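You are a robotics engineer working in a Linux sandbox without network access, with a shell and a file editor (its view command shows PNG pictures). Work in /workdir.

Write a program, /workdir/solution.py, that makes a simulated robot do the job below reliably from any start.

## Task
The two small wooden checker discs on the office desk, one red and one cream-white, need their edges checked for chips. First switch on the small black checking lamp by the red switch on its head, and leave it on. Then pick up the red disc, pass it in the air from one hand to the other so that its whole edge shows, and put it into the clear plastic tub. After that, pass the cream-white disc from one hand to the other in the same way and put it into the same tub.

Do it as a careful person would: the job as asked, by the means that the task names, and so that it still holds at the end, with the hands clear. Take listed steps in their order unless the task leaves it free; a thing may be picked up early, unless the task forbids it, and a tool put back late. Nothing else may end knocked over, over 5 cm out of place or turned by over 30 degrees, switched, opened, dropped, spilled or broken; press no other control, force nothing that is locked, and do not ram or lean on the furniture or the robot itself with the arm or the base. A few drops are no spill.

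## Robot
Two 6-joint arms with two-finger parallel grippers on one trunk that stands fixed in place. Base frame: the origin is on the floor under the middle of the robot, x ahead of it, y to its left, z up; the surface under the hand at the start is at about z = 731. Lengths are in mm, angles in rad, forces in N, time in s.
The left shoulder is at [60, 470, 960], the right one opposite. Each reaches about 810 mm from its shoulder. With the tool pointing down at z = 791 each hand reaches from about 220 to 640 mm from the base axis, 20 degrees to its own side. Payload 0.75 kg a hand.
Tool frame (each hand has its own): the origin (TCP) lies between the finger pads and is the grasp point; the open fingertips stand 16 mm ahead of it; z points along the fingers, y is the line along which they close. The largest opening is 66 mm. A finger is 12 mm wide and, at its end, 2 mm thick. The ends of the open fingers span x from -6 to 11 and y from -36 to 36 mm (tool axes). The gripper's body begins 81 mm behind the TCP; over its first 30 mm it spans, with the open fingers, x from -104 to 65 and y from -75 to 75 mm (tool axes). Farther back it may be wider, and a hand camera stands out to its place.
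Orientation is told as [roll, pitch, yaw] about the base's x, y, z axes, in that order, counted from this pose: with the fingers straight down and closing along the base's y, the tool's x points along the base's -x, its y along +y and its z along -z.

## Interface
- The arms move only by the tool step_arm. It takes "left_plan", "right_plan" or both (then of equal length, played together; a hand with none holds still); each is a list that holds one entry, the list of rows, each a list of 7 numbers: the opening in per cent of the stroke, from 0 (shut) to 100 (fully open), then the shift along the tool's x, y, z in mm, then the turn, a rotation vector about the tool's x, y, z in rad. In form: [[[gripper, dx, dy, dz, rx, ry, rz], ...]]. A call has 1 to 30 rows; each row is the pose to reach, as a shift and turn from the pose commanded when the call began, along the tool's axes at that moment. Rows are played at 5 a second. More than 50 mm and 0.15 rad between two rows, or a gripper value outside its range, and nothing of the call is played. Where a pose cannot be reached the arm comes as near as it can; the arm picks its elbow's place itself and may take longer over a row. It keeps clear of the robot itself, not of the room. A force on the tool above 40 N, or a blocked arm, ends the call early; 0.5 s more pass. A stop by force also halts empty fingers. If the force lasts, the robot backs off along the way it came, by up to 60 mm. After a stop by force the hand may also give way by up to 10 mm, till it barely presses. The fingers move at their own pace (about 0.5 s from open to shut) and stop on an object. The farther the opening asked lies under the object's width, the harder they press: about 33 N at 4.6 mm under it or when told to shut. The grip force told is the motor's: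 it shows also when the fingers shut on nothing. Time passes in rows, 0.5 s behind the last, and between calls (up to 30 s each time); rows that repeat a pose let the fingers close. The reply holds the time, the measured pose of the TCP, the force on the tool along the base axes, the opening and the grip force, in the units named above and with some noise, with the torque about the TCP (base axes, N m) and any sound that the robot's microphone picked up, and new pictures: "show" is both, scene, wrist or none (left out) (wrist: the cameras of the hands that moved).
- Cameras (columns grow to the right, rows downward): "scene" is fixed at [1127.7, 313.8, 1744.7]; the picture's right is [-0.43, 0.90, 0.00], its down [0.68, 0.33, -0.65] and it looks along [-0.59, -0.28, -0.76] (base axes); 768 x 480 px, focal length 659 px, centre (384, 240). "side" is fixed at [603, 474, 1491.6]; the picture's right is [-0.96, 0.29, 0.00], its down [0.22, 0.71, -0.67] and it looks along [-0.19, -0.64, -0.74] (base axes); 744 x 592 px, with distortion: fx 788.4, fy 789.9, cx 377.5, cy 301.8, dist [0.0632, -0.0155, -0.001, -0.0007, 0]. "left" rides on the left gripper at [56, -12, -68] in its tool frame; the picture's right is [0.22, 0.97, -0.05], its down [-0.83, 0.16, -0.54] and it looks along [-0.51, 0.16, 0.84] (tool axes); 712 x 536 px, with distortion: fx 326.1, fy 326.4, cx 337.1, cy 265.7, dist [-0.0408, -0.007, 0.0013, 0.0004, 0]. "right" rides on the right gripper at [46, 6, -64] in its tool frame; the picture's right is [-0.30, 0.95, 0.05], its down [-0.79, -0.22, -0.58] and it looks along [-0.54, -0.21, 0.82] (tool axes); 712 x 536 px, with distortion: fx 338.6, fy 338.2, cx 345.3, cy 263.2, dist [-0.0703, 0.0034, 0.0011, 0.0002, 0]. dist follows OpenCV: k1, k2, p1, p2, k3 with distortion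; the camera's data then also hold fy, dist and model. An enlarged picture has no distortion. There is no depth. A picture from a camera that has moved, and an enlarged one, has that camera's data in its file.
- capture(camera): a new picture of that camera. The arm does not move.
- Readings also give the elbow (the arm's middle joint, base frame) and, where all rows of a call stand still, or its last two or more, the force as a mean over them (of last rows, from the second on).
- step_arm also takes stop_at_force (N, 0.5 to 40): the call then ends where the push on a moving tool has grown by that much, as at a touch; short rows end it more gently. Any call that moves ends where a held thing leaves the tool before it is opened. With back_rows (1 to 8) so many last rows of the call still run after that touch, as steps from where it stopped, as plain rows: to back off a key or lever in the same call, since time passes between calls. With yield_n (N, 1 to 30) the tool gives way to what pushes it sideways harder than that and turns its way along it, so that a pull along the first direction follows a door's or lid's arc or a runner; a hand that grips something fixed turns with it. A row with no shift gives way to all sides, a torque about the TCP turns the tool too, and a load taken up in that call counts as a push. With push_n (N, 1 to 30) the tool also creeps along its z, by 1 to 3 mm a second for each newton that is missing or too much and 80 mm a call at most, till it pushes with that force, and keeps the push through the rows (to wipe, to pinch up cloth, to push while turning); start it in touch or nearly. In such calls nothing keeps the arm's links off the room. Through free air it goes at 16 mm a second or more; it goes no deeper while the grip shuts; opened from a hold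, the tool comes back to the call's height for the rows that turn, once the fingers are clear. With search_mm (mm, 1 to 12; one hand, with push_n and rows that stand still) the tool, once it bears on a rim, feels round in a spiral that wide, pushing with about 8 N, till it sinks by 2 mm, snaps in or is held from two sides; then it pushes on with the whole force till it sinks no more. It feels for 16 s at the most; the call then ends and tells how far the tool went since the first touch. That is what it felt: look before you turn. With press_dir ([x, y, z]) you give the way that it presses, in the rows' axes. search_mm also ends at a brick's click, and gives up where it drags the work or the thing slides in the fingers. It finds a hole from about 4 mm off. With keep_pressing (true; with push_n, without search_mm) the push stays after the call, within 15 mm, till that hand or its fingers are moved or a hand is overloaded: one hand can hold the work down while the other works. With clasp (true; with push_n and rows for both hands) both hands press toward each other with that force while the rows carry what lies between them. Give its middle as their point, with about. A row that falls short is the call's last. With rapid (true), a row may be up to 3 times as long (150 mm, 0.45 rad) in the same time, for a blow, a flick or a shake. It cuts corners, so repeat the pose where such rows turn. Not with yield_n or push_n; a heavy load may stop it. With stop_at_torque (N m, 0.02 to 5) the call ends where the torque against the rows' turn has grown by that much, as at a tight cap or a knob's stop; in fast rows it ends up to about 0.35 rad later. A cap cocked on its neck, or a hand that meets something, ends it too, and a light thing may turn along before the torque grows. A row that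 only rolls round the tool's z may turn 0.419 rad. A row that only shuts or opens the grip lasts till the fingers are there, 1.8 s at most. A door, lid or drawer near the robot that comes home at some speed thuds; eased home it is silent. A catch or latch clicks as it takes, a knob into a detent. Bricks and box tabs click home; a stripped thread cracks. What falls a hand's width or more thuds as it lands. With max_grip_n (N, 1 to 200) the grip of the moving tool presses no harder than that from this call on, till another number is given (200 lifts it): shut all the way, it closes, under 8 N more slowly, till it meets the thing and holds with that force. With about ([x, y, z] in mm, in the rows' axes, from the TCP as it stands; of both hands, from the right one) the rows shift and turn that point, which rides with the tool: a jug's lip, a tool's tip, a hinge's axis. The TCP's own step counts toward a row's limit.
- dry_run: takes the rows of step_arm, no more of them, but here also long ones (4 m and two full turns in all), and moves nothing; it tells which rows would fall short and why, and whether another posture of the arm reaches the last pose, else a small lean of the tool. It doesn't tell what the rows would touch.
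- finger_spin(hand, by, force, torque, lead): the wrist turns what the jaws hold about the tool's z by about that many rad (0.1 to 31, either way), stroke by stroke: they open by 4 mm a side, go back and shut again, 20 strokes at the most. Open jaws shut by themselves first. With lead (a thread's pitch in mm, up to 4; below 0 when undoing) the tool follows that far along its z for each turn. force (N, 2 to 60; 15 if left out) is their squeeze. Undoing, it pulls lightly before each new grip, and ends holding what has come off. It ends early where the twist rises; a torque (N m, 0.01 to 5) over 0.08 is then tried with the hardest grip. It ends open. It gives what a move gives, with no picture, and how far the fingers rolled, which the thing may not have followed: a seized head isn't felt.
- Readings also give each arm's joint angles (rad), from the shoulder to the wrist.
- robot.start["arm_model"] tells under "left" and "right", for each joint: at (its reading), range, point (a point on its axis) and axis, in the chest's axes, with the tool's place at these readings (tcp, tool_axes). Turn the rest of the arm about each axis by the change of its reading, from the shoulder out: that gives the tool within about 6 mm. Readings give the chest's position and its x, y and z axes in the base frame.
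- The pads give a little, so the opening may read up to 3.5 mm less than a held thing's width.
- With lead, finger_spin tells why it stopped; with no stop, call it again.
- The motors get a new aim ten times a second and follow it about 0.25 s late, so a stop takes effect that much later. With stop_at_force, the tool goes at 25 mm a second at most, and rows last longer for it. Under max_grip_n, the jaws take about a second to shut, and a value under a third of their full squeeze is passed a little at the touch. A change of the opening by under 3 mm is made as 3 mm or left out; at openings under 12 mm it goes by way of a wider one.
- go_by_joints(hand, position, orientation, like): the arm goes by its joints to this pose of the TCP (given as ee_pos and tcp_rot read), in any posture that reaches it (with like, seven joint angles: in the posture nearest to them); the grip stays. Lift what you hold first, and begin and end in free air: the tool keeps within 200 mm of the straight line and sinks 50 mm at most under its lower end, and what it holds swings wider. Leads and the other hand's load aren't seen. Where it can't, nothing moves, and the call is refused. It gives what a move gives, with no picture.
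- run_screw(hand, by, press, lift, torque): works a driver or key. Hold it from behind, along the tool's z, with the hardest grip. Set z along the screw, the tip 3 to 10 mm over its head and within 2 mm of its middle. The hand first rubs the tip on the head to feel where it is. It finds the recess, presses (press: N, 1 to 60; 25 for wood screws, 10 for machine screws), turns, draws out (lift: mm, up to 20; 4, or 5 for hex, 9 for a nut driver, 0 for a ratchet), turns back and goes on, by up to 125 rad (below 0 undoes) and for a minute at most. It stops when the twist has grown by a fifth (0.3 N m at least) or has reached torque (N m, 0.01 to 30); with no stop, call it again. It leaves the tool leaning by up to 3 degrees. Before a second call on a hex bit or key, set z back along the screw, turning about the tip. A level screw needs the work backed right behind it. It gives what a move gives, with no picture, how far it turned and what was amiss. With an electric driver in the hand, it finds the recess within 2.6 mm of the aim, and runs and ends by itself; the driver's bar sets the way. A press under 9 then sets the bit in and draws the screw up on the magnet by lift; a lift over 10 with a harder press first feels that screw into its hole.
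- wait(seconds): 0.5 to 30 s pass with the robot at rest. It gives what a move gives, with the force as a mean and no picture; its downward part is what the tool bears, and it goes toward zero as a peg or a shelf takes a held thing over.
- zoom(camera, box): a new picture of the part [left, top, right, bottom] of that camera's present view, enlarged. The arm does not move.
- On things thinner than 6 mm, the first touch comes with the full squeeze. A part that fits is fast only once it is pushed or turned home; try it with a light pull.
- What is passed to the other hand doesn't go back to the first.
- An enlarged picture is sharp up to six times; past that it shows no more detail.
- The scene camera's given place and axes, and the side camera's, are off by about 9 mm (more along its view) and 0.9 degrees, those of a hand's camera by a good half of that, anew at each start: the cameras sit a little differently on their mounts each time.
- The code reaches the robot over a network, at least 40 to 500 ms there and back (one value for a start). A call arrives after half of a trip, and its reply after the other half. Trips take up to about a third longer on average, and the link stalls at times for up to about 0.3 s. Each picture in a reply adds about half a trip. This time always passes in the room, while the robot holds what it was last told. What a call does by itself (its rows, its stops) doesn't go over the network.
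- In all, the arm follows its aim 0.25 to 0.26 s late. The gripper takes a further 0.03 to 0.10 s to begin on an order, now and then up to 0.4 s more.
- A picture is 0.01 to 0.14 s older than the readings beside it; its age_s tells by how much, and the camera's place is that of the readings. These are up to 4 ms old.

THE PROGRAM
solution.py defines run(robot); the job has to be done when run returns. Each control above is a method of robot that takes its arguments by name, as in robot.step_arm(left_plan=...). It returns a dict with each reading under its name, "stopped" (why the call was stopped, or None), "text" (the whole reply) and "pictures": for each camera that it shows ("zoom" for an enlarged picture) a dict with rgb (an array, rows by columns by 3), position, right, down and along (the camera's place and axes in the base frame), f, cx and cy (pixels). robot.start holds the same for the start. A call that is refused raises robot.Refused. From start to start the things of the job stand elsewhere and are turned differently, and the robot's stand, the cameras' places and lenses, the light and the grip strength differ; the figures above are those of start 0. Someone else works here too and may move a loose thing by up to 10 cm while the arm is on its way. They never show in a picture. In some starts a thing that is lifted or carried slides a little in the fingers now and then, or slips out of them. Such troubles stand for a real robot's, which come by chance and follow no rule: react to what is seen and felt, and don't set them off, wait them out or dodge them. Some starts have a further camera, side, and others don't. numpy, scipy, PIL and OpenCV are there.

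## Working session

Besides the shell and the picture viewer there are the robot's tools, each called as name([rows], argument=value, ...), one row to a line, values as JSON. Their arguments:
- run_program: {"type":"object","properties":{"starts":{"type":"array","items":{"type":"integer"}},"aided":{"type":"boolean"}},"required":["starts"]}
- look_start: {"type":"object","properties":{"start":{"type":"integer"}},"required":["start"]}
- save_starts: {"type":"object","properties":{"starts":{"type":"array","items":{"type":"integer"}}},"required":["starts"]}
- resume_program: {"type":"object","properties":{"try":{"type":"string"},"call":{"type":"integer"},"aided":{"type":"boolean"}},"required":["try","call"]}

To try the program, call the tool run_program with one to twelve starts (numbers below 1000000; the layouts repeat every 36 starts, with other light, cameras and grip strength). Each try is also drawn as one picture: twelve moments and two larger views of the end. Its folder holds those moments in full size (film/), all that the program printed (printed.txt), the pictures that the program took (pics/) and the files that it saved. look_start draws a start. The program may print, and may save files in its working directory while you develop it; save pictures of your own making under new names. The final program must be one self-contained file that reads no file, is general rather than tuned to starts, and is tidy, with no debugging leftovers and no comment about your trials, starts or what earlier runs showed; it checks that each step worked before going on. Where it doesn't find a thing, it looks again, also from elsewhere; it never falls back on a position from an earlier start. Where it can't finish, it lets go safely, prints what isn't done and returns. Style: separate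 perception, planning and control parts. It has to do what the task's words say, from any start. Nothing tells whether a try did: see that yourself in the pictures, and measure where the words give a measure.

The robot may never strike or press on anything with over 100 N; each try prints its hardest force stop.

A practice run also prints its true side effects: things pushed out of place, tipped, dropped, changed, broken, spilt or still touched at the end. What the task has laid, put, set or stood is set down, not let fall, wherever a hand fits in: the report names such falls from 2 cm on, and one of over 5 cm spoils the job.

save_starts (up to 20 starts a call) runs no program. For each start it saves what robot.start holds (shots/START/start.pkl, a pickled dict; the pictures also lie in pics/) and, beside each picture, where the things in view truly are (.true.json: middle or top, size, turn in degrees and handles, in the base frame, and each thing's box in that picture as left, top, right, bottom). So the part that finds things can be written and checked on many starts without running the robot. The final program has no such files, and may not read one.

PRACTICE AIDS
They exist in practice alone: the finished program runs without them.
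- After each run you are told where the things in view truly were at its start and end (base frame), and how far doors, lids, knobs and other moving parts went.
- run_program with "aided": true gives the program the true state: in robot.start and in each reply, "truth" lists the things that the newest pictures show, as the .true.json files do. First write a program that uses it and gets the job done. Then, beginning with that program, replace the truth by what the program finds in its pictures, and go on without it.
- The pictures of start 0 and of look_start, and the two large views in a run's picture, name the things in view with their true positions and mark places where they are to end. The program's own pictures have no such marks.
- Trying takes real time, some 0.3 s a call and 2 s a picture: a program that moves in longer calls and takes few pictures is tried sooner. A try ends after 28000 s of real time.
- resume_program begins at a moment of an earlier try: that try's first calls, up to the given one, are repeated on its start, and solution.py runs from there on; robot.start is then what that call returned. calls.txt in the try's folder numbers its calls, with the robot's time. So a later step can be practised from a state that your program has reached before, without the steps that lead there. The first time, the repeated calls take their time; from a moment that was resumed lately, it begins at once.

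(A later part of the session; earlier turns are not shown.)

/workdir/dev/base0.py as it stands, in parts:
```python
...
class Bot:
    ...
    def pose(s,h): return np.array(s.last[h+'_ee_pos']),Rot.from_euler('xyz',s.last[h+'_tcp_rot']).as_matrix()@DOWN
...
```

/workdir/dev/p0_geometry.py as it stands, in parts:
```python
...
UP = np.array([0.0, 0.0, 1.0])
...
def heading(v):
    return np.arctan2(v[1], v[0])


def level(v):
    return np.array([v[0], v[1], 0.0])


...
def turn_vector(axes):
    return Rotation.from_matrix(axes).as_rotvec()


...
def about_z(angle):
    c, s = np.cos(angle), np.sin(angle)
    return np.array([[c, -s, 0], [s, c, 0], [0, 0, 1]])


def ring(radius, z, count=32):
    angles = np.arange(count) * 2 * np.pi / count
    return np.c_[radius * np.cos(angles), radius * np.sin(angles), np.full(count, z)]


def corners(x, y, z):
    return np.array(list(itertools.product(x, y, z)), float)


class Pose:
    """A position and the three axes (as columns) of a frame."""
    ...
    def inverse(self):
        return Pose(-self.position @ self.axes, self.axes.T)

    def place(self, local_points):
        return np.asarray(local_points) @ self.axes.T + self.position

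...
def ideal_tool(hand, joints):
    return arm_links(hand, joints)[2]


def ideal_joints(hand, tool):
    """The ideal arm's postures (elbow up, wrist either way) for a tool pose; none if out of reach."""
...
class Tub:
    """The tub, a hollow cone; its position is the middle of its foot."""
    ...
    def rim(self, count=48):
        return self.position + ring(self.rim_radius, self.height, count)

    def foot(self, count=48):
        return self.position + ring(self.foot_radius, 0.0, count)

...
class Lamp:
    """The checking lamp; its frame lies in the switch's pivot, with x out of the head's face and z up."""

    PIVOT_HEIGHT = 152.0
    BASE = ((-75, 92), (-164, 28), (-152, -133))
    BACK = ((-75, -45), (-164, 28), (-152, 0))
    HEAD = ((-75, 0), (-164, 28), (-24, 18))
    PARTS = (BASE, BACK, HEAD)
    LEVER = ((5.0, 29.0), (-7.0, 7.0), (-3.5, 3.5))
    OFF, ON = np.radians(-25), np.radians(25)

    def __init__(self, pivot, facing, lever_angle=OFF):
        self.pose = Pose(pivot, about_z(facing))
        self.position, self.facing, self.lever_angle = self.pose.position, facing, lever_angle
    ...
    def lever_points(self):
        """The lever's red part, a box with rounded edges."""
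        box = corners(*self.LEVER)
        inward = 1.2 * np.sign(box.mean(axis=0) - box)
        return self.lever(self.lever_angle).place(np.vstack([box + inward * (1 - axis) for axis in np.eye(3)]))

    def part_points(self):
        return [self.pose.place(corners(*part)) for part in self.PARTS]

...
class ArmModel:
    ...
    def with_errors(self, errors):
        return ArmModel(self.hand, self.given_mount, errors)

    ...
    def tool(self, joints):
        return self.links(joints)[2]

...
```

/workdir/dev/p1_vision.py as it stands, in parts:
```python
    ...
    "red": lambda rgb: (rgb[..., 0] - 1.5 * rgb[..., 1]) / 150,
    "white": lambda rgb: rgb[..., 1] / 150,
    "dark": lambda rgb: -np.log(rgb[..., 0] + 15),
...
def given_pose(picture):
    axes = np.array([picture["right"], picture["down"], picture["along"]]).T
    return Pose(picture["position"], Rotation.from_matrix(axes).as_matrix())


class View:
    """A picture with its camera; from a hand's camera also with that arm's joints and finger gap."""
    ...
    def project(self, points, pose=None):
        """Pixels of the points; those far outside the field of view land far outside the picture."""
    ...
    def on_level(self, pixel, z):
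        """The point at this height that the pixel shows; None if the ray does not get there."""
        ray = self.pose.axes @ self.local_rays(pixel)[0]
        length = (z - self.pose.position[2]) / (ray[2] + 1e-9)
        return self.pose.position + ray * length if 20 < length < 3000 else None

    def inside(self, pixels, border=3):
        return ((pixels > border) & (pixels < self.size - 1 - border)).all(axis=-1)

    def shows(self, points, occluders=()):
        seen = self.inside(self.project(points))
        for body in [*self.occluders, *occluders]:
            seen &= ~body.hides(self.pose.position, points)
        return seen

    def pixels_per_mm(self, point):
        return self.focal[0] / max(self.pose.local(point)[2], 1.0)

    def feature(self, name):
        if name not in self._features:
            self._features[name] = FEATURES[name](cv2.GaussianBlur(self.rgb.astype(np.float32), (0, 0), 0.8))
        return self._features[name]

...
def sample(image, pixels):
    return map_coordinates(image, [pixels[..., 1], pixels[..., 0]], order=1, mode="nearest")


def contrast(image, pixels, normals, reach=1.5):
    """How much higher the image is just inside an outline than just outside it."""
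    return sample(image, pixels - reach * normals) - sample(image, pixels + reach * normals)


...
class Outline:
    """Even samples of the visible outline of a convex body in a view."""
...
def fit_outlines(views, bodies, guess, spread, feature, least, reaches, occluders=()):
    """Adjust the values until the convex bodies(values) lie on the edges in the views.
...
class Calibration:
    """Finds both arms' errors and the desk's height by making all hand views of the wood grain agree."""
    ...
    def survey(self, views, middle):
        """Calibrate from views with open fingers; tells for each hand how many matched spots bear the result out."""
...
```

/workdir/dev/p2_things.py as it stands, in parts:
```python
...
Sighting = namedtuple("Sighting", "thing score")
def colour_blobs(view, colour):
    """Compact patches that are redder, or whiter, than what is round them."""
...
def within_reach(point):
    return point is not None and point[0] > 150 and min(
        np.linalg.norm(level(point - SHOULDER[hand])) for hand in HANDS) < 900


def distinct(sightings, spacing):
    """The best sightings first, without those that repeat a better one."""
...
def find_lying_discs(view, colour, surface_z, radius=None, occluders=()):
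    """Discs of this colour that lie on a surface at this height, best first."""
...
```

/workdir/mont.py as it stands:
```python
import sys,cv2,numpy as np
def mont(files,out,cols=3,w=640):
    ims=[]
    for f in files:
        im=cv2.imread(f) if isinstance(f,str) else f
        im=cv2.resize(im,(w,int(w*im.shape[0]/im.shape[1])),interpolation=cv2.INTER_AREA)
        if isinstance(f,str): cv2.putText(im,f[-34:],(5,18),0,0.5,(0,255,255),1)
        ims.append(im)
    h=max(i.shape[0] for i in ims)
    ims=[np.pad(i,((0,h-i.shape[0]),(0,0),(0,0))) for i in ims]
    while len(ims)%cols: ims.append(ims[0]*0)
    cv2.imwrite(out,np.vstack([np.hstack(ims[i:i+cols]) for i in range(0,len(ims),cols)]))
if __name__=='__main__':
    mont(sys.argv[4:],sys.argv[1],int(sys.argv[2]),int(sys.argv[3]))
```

View /tmp/a.png

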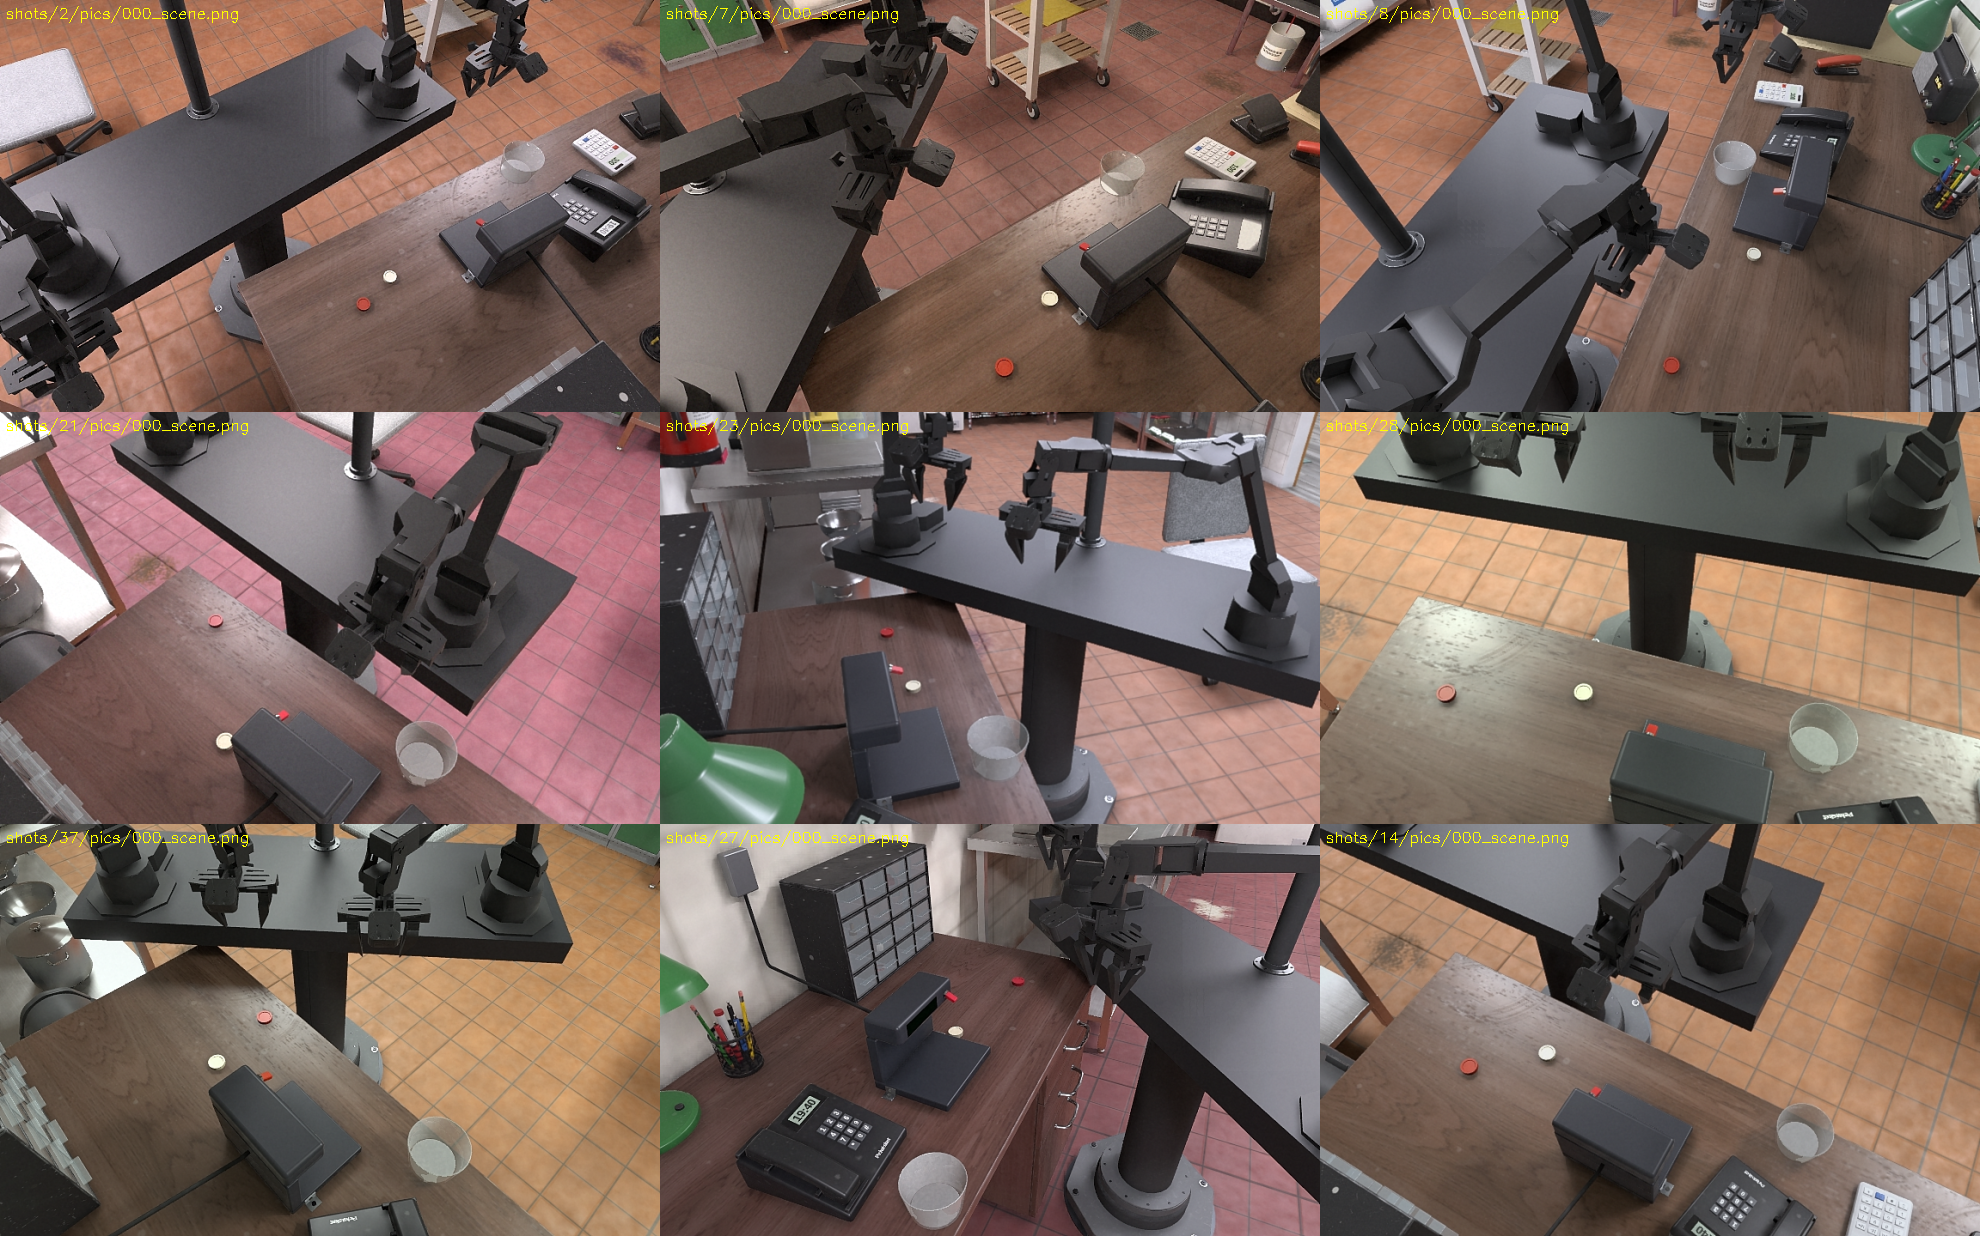

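View /tmp/b.png

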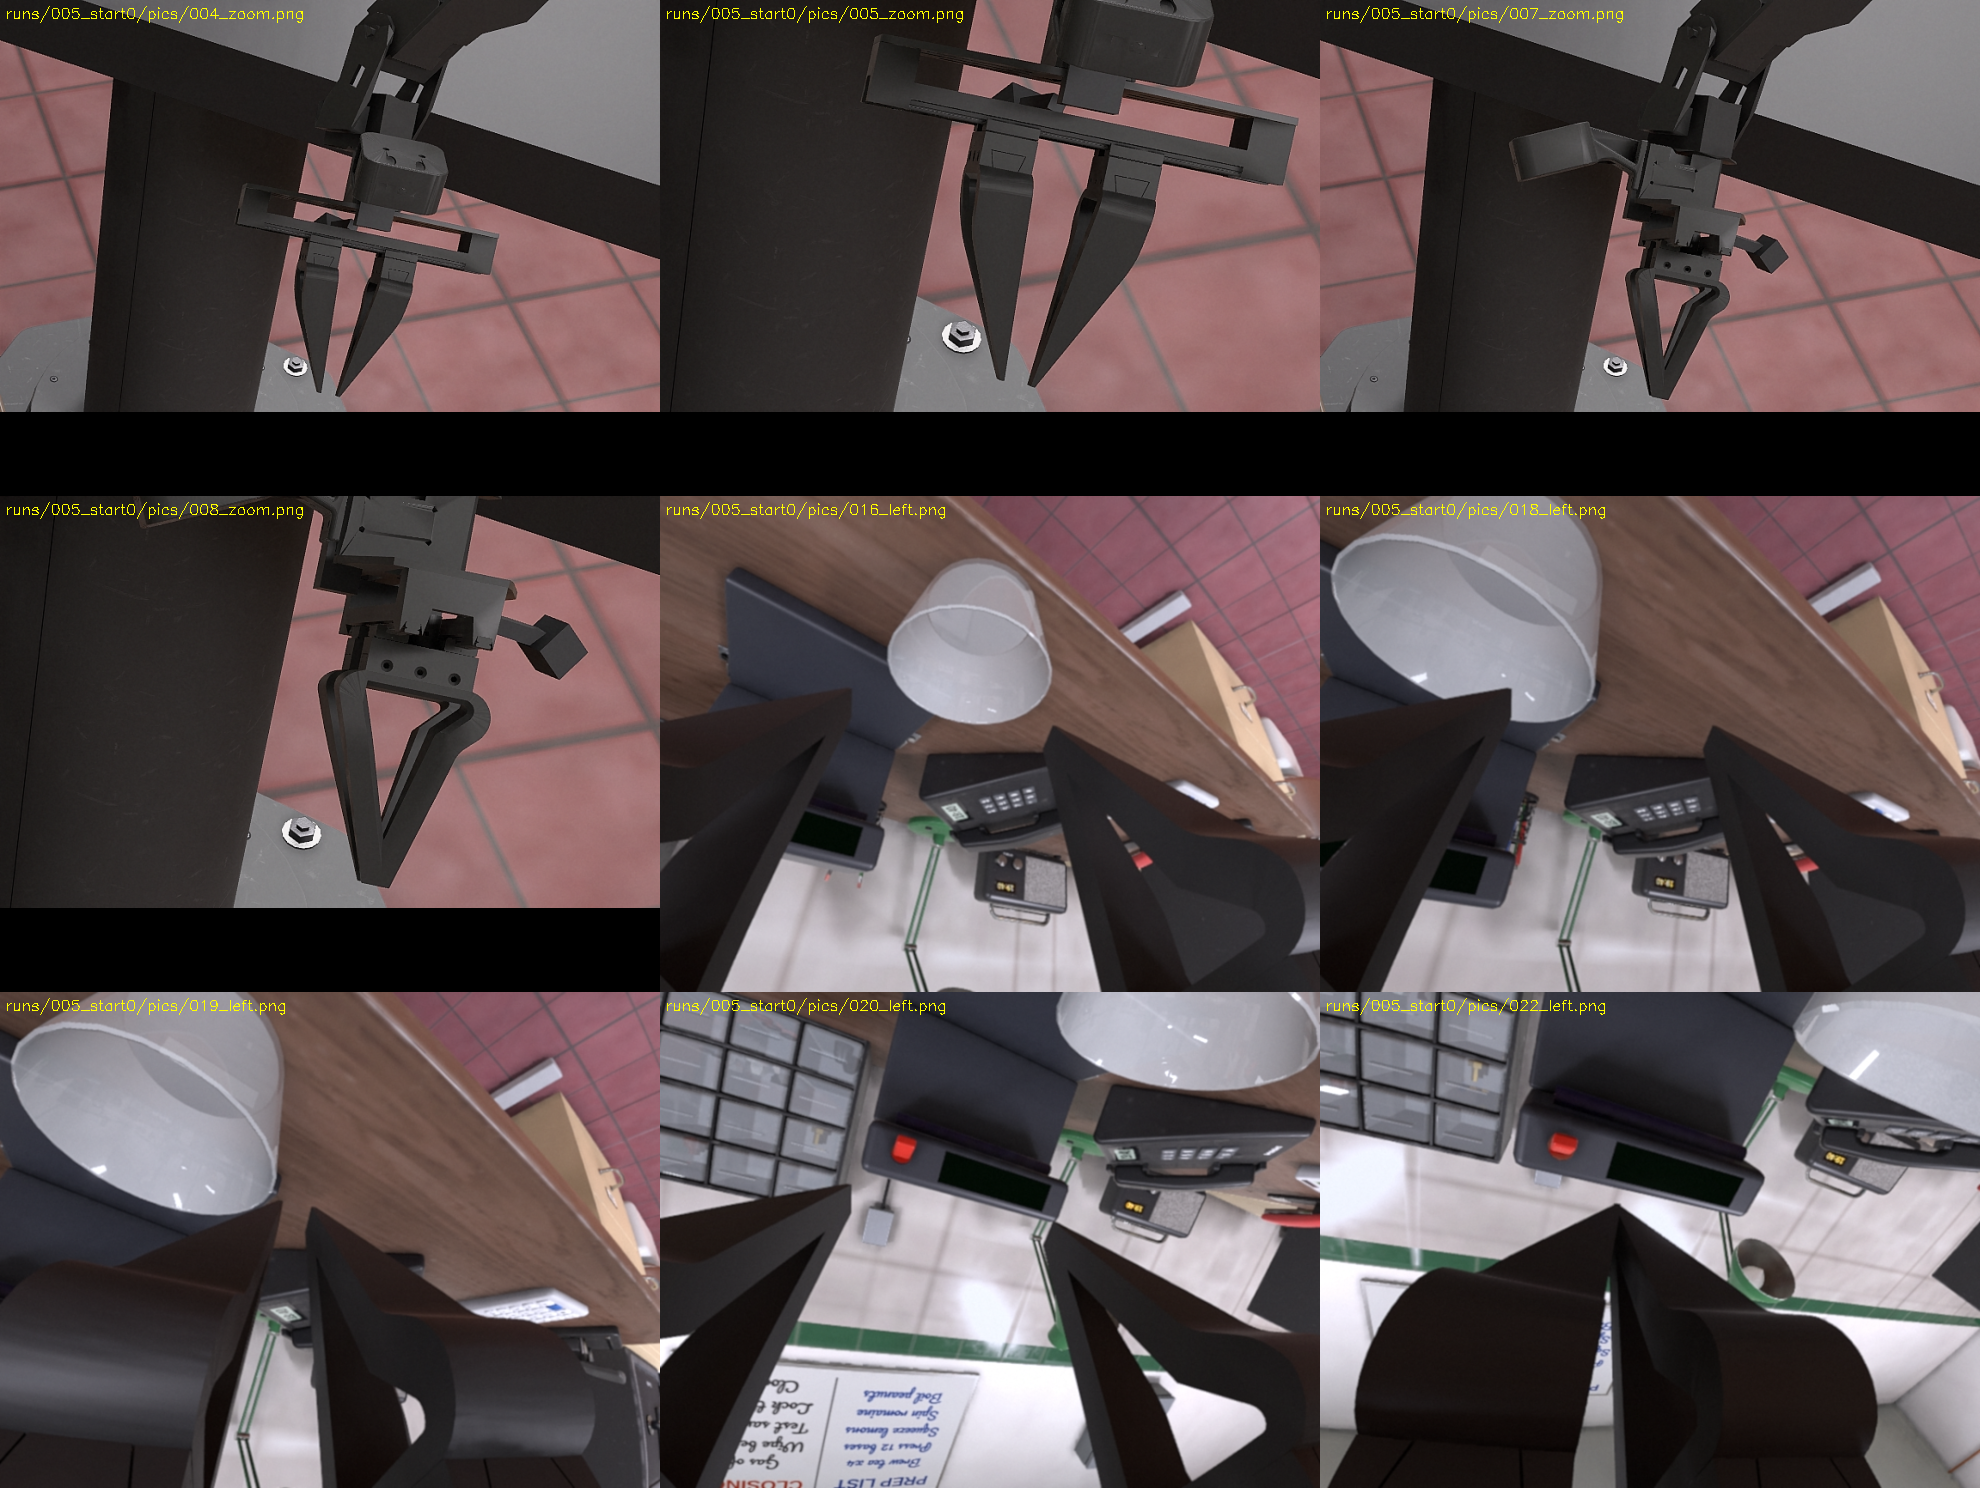

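```bash
cd /workdir && cat > dev/t7.py <<'EOF'
import pickle,json,time
for f in('p0_geometry','p1_vision','p2_things'):exec(open(f'dev/{f}.py').read())
np.set_printoptions(precision=2,suppress=True,linewidth=200)
def rd(r,h): return Pose(r[h+'_ee_pos'],Rotation.from_euler('xyz',r[h+'_tcp_rot']).as_matrix()@POINTING_DOWN)
for st in (7,10,13):
    log=pickle.load(open(f'runs/004_start{st}/log.pkl','rb'));s=log[0][1]
    if st==7: print({k:v for k,v in s.items() if k not in('pictures','text','arm_model','truth')}); print({k:v for k,v in s['pictures']['left'].items() if k!='rgb'})
    T=[o for o in s['truth'] if o['name']=='checker']
    mounts={h:rd(s,h).inverse()@given_pose(s['pictures'][h]) for h in HANDS}
    V={h:[] for h in HANDS}
    for tag,r in log:
        if tag=='view':
            for h in r['pictures']:
                q=np.delete(r[h+'_joint angles'],2)
                q2=min(ideal_joints(h,rd(r,h)),key=lambda a:np.abs(a-q).sum())
                V[h].append(View(r['pictures'][h],h,q2,66))
    print('dq',(q2-q)*1000, [(o['centre'],o['size'],o['foot_top_z']) for o in T])
    mid=np.mean([o['centre'] for o in T],0)
    for sel in ([0,1,7,8,9],[2,3,10,11,12],[4,5,13,14,15]):
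        t=time.time();c=Calibration(mounts);vs=[V[h][i] for h in HANDS for i in sel]
        sup=c.survey(vs,mid);print(st,sup,'%.1f'%c.desk_z,'t %.1f'%(time.time()-t),end=' ')
        for h in HANDS:
            q=V[h][19].joints;a=c.models[h].tool(q);b=ideal_tool(h,q)
            print(a.position-b.position,np.degrees(turn_vector(a.axes@b.axes.T)),end=' ')
        print()
        for col,tr in zip(('red','white'),T):
            P=np.array([[*x.thing.position-tr['centre'],x.thing.radius] for v in vs for x in find_lying_discs(v,col,c.desk_z) if np.linalg.norm(x.thing.position-tr['centre'])<25])
            if len(P):print('    ',col,len(P),P.mean(0),P.std(0),end='')
        print()
EOF
python3 dev/t7.py
```

```text
{'stopped': None, 'clock': 0.0, 'left_ee_pos': [277.5, 85.6, 1068.0], 'left_tcp_rot': [0.012, 0.007, 0.0], 'left_contact_force': [-0.1, 0.2, 0.6], 'left_ft_torque': [-0.05, -0.04, -0.01], 'left_finger_gap': 66.0, 'left_gripper_force': 0.0, 'left_joint angles': [1.056, 0.305, 0.0, 1.133, 0.0, 1.717, 1.056], 'left_elbow': [131.9, 342.0, 1227.9], 'right_ee_pos': [314.1, -164.2, 1038.1], 'right_tcp_rot': [-0.009, 0.007, 0.002], 'right_contact_force': [-0.1, 0.0, -0.4], 'right_ft_torque': [0.0, 0.02, 0.0], 'right_finger_gap': 66.0, 'right_gripper_force': 0.0, 'right_joint angles': [0.878, 0.138, 0.0, 1.47, 0.0, 1.546, 0.876], 'right_elbow': [123.9, -392.9, 1248.9], 'chest position': [-0.2, -0.0, 960.1], 'chest axes': [[1.0, 0.0, 0.0], [0.0, 1.0, 0.0], [0.0, 0.0, 1.0]]}
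{'position': array([ 228. ,   66.4, 1133.7]), 'right': array([-0.29,  0.96,  0.01]), 'down': array([0.76, 0.22, 0.61]), 'along': array([ 0.58,  0.19, -0.79]), 'f': 327.7, 'cx': 358.8, 'cy': 278.6, 'fy': 328.8, 'dist': array([-0.04,  0.  , -0.  ,  0.  ,  0.  ]), 'model': 'radial', 'age_s': 0.039}
dq [-0.74 -4.09  6.69  1.26 -3.28 -0.4 ] [([508.0, -240.0, 735.0], [33.0, 33.0, 9.0], [730.0, 739.0]), ([572.0, -87.0, 735.0], [33.0, 33.0, 9.0], [730.0, 739.0])]
7 {'left': 178, 'right': 686} 730.4 t 4.2 [ 2.19  5.01 -4.43] [ 2.54  0.06 -1.07] [-2.42 -0.6   2.19] [ 1.88 -0.68 -0.61] 
     red 9 [-1.37 -0.04 -0.1  16.1 ] [0.27 0.16 0.   0.03]     white 7 [-2.8  -0.04 -0.1  16.11] [0.52 0.28 0.   0.14]
7 {'left': 183, 'right': 612} 729.4 t 4.1 [ 2.42  4.13 -4.74] [ 2.56  0.18 -0.9 ] [-2.59 -1.22  2.55] [ 1.7  -0.71 -0.59] 
     red 10 [-0.2  -1.42 -1.06 16.21] [0.12 0.17 0.   0.06]     white 6 [-2.11 -1.03 -1.06 16.14] [0.31 0.37 0.   0.11]
7 {'left': 117, 'right': 667} 730.5 t 4.2 [ 4.15  4.89 -2.68] [ 2.59 -0.06 -1.03] [-1.06 -0.75  3.4 ] [ 1.92 -0.9  -0.7 ] 
     red 10 [ 2.38 -1.04  0.04 16.24] [0.14 0.23 0.   0.06]     white 7 [ 1.96 -0.21  0.04 16.25] [0.58 0.15 0.   0.31]
dq [-0.12 -3.69  5.77  0.42 -2.69  1.44] [([437.0, -260.0, 731.0], [35.0, 35.0, 9.0], [726.0, 735.0]), ([467.0, -164.0, 731.0], [35.0, 35.0, 9.0], [726.0, 735.0])]
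10 {'left': 195, 'right': 716} 726.4 t 4.0 [-3.92 -0.45  0.78] [ 1.02 -3.75 -3.19] [ 3.92 -1.12 -2.5 ] [-0.93  3.09 -1.58] 
     red 10 [ 2.37  3.33 -0.09 17.41] [0.15 0.15 0.   0.05]     white 8 [ 3.05  5.19 -0.09 16.6 ] [1.34 1.47 0.   1.11]
10 {'left': 209, 'right': 662} 727.4 t 4.0 [-4.64  0.72  1.53] [ 1.19 -3.72 -3.51] [ 2.32  0.34 -2.89] [-0.46  3.01 -1.8 ] 
     red 9 [ 0.33  5.51  0.91 17.25] [0.16 0.11 0.   0.04]     white 10 [ 1.67  7.09  0.91 16.41] [1.24 1.68 0.   1.1 ]
10 {'left': 183, 'right': 734} 727.7 t 4.8 [-4.13  0.32  1.36] [ 0.99 -3.82 -3.34] [ 3.15 -0.23 -2.37] [-0.78  2.93 -1.7 ] 
     red 10 [ 1.77  4.55  1.18 17.32] [0.18 0.13 0.   0.07]     white 8 [ 2.71  6.68  1.18 16.33] [1.69 1.7  0.   1.13]
dq [-0.15 -3.31  5.96  1.85 -3.6   0.42] [([298.0, -127.0, 744.0], [31.0, 31.0, 9.0], [739.0, 748.0]), ([562.0, -206.0, 744.0], [31.0, 31.0, 9.0], [739.0, 748.0])]
13 {'left': 186, 'right': 478} 735.5 t 4.3 [-3.15  0.43  0.76] [-2.33  0.79  0.57] [ 1.09 -4.56 -4.56] [ 1.45  5.02 -5.62] 
     red 4 [-2.08  1.41 -3.98 15.09] [0.37 0.5  0.   0.47]     white 10 [-3.    1.11 -3.98 15.21] [0.33 0.26 0.   0.15]
13 {'left': 157, 'right': 386} 734.9 t 4.2 [-1.42  1.56  2.03] [-2.1   0.62  0.76] [ 1.28 -4.32 -3.69] [ 1.68  4.91 -5.7 ] 
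     red 4 [-0.69  2.35 -4.64 15.36] [0.33 0.42 0.   0.08]     white 9 [ 0.27  1.51 -4.64 15.23] [0.56 0.54 0.   0.36]
13 {'left': 103, 'right': 441} 736.1 t 4.6 [-3.    0.19  1.95] [-2.23  0.67  0.88] [ 0.67 -5.1  -3.7 ] [ 1.55  4.78 -5.47] 
     red 2 [-2.12 -0.09 -3.36 14.66] [0.03 0.06 0.   0.18]     white 9 [-1.74  1.95 -3.36 15.29] [0.26 0.2  0.   0.09]
```

```bash
cd /workdir && cat > dev/lib.py <<'EOF'
import pickle,json,time,sys,os
sys.path.insert(0,'/workdir')
from mont import mont
for f in sorted(os.listdir('/workdir/dev')):
    if f[0]=='p' and f[1].isdigit():exec(compile(open(f'/workdir/dev/{f}').read(),f,'exec'))
np.set_printoptions(precision=2,suppress=True,linewidth=200)
def rd(r,h): return Pose(r[h+'_ee_pos'],Rotation.from_euler('xyz',r[h+'_tcp_rot']).as_matrix()@POINTING_DOWN)
def load004(st):
    log=pickle.load(open(f'runs/004_start{st}/log.pkl','rb'));s=log[0][1]
    mounts={h:rd(s,h).inverse()@given_pose(s['pictures'][h]) for h in HANDS}
    V={h:[] for h in HANDS}
    for tag,r in log:
        if tag=='view':
            for h in r['pictures']:
                q=np.delete(r[h+'_joint angles'],2)
                q2=min(ideal_joints(h,rd(r,h)),key=lambda a:np.abs(a-q).sum())
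                V[h].append(View(r['pictures'][h],h,q2,66))
    mid=np.mean([o['centre'] for o in s['truth'] if o['name']=='checker'],0)
    c=Calibration(mounts);fn=f'/tmp/cal{st}.pkl'
    if not os.path.exists(fn):
        c.survey([V[h][i] for h in HANDS for i in range(2,18,2)],mid);pickle.dump(([c.models[h].errors for h in HANDS],c.desk_z),open(fn,'wb'))
    e,c.desk_z=pickle.load(open(fn,'rb'))
    for h,x in zip(HANDS,e):c.models[h]=c.models[h].with_errors(x)
    for h in HANDS:
        for v in V[h]:c.place(v)
    return s,c,V
def true_lamp(T):
    o=[o for o in T if 'switch' in o['name']][0]
    return Lamp(o['pivot'],heading(o['axis'])+np.pi/2,np.radians(o['now']))
def draw(v,bodies,k=1,im=None,col=(0,255,0),gamma=1):
    if im is None: im=cv2.resize(((v.rgb[...,::-1]/255.)**gamma*255).astype('u1'),None,fx=k,fy=k,interpolation=cv2.INTER_CUBIC)
    for b in bodies:
        p=((v.project(b)+.5)*k-.5)
        if len(b)==8:
            for i in range(8):
                for j in(1,2,4):
                    if not i&j:
                        l=(v.project(np.linspace(b[i],b[i|j],12))+.5)*k-.5
                        cv2.polylines(im,[(l*8).astype('i4')],False,col,1,cv2.LINE_AA,3)
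        else: cv2.polylines(im,[cv2.convexHull((p*8).astype('i4'))],True,col,1,cv2.LINE_AA,3)
    return im
def crop(v,im,pt,mm,k=1,out=400):
    c=(v.project(np.asarray(pt))+.5)*k-.5;r=max(4,int(mm*v.pixels_per_mm(pt)*k))
    return cv2.resize(cv2.getRectSubPix(im,(min(2*r,3000),)*2,tuple(map(float,c))),(out,out),interpolation=cv2.INTER_AREA)
EOF
cat > dev/t8.py <<'EOF'
exec(open('dev/lib.py').read())
s,c,V=load004(7)
L=true_lamp(s['truth']);print(L.position,c.desk_z)
ims=[]
for h in HANDS:
    n=0
    for i,v in enumerate(V[h]):
        if v.shows(L.lever_points()).all() and n<3:
            n+=1;ims.append(crop(v,draw(v,L.part_points()+[L.lever_points()],2,gamma=.6),L.pose.place([0,-40,-70]),170,2,660))
mont(ims,'/tmp/a.png',3,660)
EOF
python3 dev/t8.py
```

```text
[631. -60. 882.] 729.8281478401408
```

View /tmp/a.png

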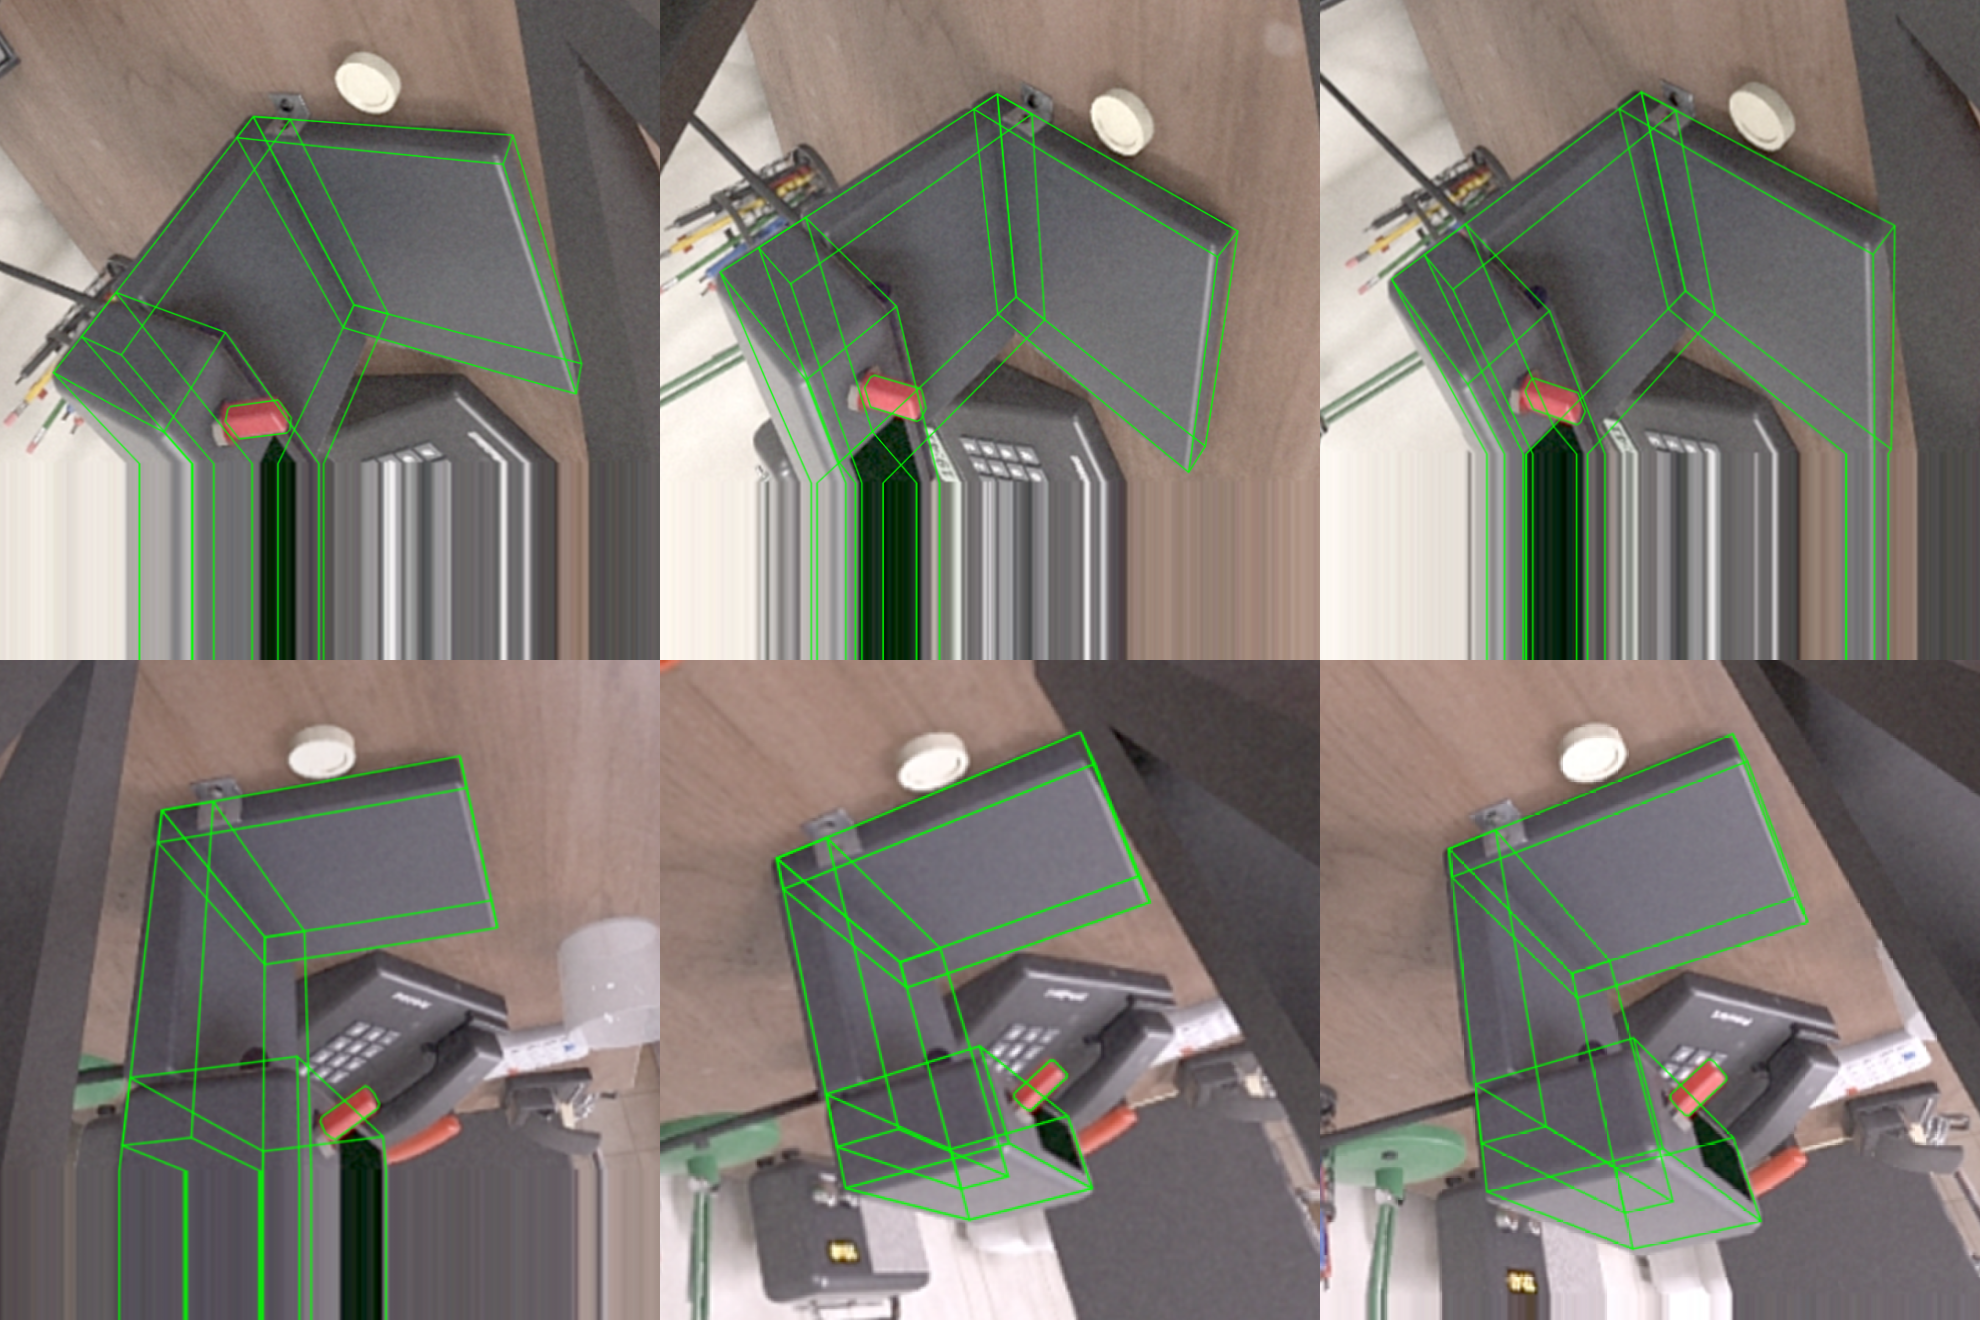

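```bash
cd /workdir && python3 - <<'EOF'
import re
p='dev/p0_geometry.py';s=open(p).read()
s=s.replace("BACK = ((-75, -45)","BACK = ((-75, -55)");open(p,'w').write(s)
p='dev/p1_vision.py';s=open(p).read()
s=s.replace('"white": lambda rgb: rgb[..., 1] / 150,','"white": lambda rgb: np.log(np.clip(rgb[..., 1], 50, 200) + 10),');open(p,'w').write(s)
EOF
cat >> dev/p2_things.py <<'EOF'
def lamp_likeness(view, lamp):
    """How well the lamp's outline parts its grey from the warm colours round it."""
    reach = 7 * view.pixels_per_mm(lamp.position)
    outlines = [Outline(view, points) for points in lamp.part_points()]
    steps = np.concatenate([contrast(view.feature("neutral"), o.pixels, o.normals, reach) for o in outlines])
    return np.clip(steps / 0.3, -1, 1).sum() / (2 * Outline.COUNT)


def find_lamps(view, desk_z):
    """Lamps whose lever is one of the red patches in the view, best first."""
    middle = Lamp(np.zeros(3), 0).lever_points().mean(axis=0)
    levers = []
    for blob in colour_blobs(view, "red"):
        point = view.on_level(blob.pixel, desk_z + Lamp.PIVOT_HEIGHT + middle[2])
        if within_reach(point) and 70 < blob.area / view.pixels_per_mm(point) ** 2 < 700:
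            levers.append(Sighting(Pose(point), float(sample(view.feature("red"), blob.pixel[None])[0])))
    sightings = []
    for lever, _ in distinct(levers, 15)[:5]:
        toward_robot = heading(-lever.position) + np.radians(np.arange(-100, 101, 4))
        lamp = max((Lamp(lever.position - about_z(facing) @ middle, facing) for facing in toward_robot),
                   key=lambda candidate: lamp_likeness(view, candidate))
        sightings.append(Sighting(lamp, lamp_likeness(view, lamp)))
    return distinct([s for s in sightings if s.score > 0.2], 30)


def tub_likeness(view, feet, margin):
    """For tubs standing at these places: how well their outlines part something pale from its surround."""
    tub, outward = Tub(np.zeros(3)), ring(1.0, 0.0, 24)
    wall_normals = outward - UP * (tub.rim_radius - tub.foot_radius) / tub.height
    facing = ((view.pose.position - feet[:, None] - tub.foot(24)) * wall_normals).sum(axis=2) > 0
    points = feet[:, None] + np.where(facing[..., None], tub.foot(24), tub.rim(24))
    inner, outer = view.project(points - margin * outward), view.project(points + margin * outward)
    steps = sample(view.feature("pale"), inner) - sample(view.feature("pale"), outer)
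    return (np.clip(steps / 0.2, -1, 1) * view.inside(outer)).mean(axis=1)


def fit_tub(views, tub, scale_spread=0.03, occluders=()):
    def standing(values):
        return Tub([values[0], values[1], tub.position[2]], values[2])

    def bodies(values):
        return [np.vstack([standing(values).rim(), standing(values).foot()]), standing(values).rim()]

    fit = fit_outlines(views, bodies, [*tub.position[:2], tub.scale], (10, 10, scale_spread), "pale", 0.04,
                       (8, 5, 3, 1.5), occluders)
    plausible = fit.visible > 0.35 and 0.88 < fit.values[2] < 1.17
    return Sighting(standing(fit.values), plausible * fit.matched)


def find_tubs(view, desk_z, occluders=()):
    """Tubs that stand on the desk, best first."""
    feet = corners(np.arange(150, 950, 8), np.arange(-1000, 1100, 8), [desk_z])
    feet = feet[view.inside(view.project(feet + 30 * UP))]
    if not len(feet):
        return []
    likeness = tub_likeness(view, feet, 7)
    seeds = distinct([Sighting(Tub(feet[i]), likeness[i]) for i in np.argsort(-likeness)[:80]], 25)
    sightings = []
    for seed in seeds[:5]:
        tub, matched = fit_tub([view], seed.thing, occluders=occluders)
        sightings.append(Sighting(tub, (matched + tub_likeness(view, tub.position[None], 3)[0]) / 2))
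    return distinct([s for s in sightings if s.score > 0.5], 40)


EOF
cat > dev/t6.py <<'EOF'
exec(open('dev/lib.py').read())
t=time.time()
for i in range(40):
    s=pickle.load(open(f'shots/{i}/start.pkl','rb'));T=json.load(open(f'shots/{i}/pics/000_scene.true.json'))['things']+json.load(open(f'shots/{i}/pics/000_side.true.json'))['things'];o=str(i)
    L=true_lamp(T);tb=[x for x in T if 'tub' in x['name']][0]
    vs=[View(s['pictures'][c]) for c in('scene','side')]
    for v in vs:o+=' | '+' '.join('%.2f/%d/%d'%(x.score,np.linalg.norm(x.thing.position-L.position),(np.degrees(x.thing.facing-L.facing)+180)%360-180) for x in find_lamps(v,731)[:2])
    for v in vs:o+=' # '+' '.join('%.2f/%d'%(x.score,np.linalg.norm(level(x.thing.position-tb['centre']))) for x in find_tubs(v,731)[:2])
    print(o)
print(time.time()-t)
EOF
python3 dev/t6.py
```

```text
0 | 0.92/17/-2 0.24/95/-55 | 0.86/2/-4 # 0.92/16 0.52/864 # 0.96/2
1 | 0.90/19/0 | 0.69/7/3 # 0.64/9 # 0.67/7 0.55/1153
2 | 0.61/10/-2 0.23/532/60 | 0.78/16/0 0.53/834/-17 # 0.60/254 0.57/269 # 0.67/15
3 | 0.82/11/-1 | 0.80/16/-1 # 0.80/12 # 0.97/16 0.58/924
4 | 0.50/16/0 | 0.76/6/-5 # 0.50/226 # 0.55/3
5 | 0.61/7/-4 | 0.90/14/-2 0.24/344/0 # 0.62/946 0.51/6 # 0.58/772 0.58/10
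6 | 0.69/10/-1 0.23/685/-18 | 0.98/22/0 # 0.61/277 0.58/6 # 0.93/14 0.54/829
7 | 0.54/19/-3 0.25/584/34 | 0.89/14/-1 0.36/88/6 # 0.58/203 0.52/257 # 0.96/11 0.53/755
8 | 0.70/6/-5 0.33/708/4 | 0.70/18/-2 # 0.72/5 0.60/399 # 0.66/6
9 | 0.82/15/-4 | 0.51/5/-5 0.21/962/162 # 0.59/18 # 0.68/247 0.56/637
10 | 0.61/20/-1 | 0.81/7/-3 0.28/134/0 # 0.65/283 # 0.62/3
11 | 0.70/14/-1 | 0.62/7/-2 0.28/516/17 # 0.99/12 0.53/180 # 0.53/570 0.50/14
12 | 0.95/8/-3 0.21/98/-54 | 0.50/7/-3 0.32/551/57 # 0.51/11 # 0.52/78
13 | 0.45/8/4 | 0.82/10/-3 0.22/302/-38 # 0.66/9 # 0.97/3
14 | 0.78/7/0 | 0.92/4/-2 0.22/219/-64 # 0.72/14 # 0.98/7 0.55/820
15 | 0.83/10/-3 0.33/107/-11 | 0.61/10/-1 # 0.87/2 0.58/823 # 0.57/227
16 | 0.84/11/-3 | 0.62/8/-1 0.27/759/100 # 0.80/8 0.52/1003 # 
17 | 0.95/10/0 0.28/211/-4 | 0.96/29/-1 # 0.59/14 # 0.73/22 0.58/718
18 | 0.58/14/0 | 0.80/10/-6 # 0.68/25 0.56/499 # 0.94/2
19 | 0.65/15/4 | 0.70/6/-3 # 0.73/23 0.69/94 # 0.98/7 0.52/725
20 | 0.66/14/-2 0.23/480/3 | 0.87/15/-4 # 0.64/17 0.61/799 # 0.97/14 0.51/225
21 | 0.63/14/-3 | 0.84/23/0 0.20/430/100 # 0.52/17 0.51/1515 # 0.75/24
22 | 0.69/27/-3 | 0.85/10/-4 0.23/86/17 # 0.93/19 0.50/642 # 0.77/9
23 | 0.89/45/0 0.47/89/0 | 0.70/11/1 # 0.64/41 # 0.67/20 0.55/466
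24 | 0.94/9/-1 | 0.95/27/-4 0.22/207/-14 # 0.88/4 # 0.80/24 0.59/1140
25 | 0.62/20/1 | 0.82/18/-3 # 0.71/23 0.68/153 # 0.96/6 0.56/853
26 | 0.77/14/0 0.21/120/-18 | 0.86/8/-6 0.21/162/0 # 0.52/14 0.51/180 # 0.75/10 0.51/840
27 | 0.85/21/-5 | 0.89/19/-5 # 0.95/11 # 0.99/13
28 | 0.33/9/1 | 0.77/5/-1 # 0.68/14 # 0.81/9 0.57/153
29 | 0.82/28/-1 0.22/134/-53 | 0.34/26/-1 # 0.77/29 0.62/734 # 0.53/24
30 | 0.86/50/0 | 0.47/13/-2 # 0.96/41 # 0.73/12
31 | 0.93/16/1 0.21/60/-23 | 0.86/26/-4 0.23/139/0 #  # 0.77/18 0.54/751
32 | 1.01/17/-3 0.30/98/-33 | 0.73/9/-3 #  # 0.69/8
33 | 0.68/27/2 | 0.54/16/0 0.28/285/-1 # 0.80/14 0.61/723 # 0.67/17 0.57/535
34 | 0.92/6/0 0.26/258/77 | 0.48/3/-1 0.21/571/56 # 0.57/2 0.50/784 # 0.61/12 0.54/268
35 | 0.58/12/-2 | 0.77/17/-4 # 0.58/487 # 0.93/10
36 | 0.84/5/-3 0.36/132/1 | 0.66/7/0 0.30/485/3 # 0.96/9 0.52/610 # 0.55/476
37 | 0.76/11/-3 | 0.67/7/0 0.22/448/49 # 0.56/14 # 0.60/638 0.54/272
38 | 0.73/10/-1 0.26/350/23 | 0.92/7/-1 0.38/114/-16 # 0.75/13 0.57/173 # 0.62/5 0.51/224
39 | 0.60/27/3 | 0.37/2/1 # 0.98/11 # 0.71/1
23.59121584892273
```

```bash
cd /workdir && cat > dev/t8.py <<'EOF'
exec(open('dev/lib.py').read())
ims=[]
for i,c in [(k,'scene') for k in(2,4,5,6,7,10,31,32,35,12,21,0)]+[(k,'side') for k in(4,5,9,11,12,15,16,36,37,29,13,14)]:
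    s=pickle.load(open(f'shots/{i}/start.pkl','rb'));T=json.load(open(f'shots/{i}/pics/000_scene.true.json'))['things']
    tb=[x for x in T if 'tub' in x['name']][0];v=View(s['pictures'][c])
    ims.append(crop(v,draw(v,[],3),tb['centre'],90,3,240))
mont(ims,'/tmp/a.png',8,240)
EOF
python3 dev/t8.py
```

```text
(no output)
```

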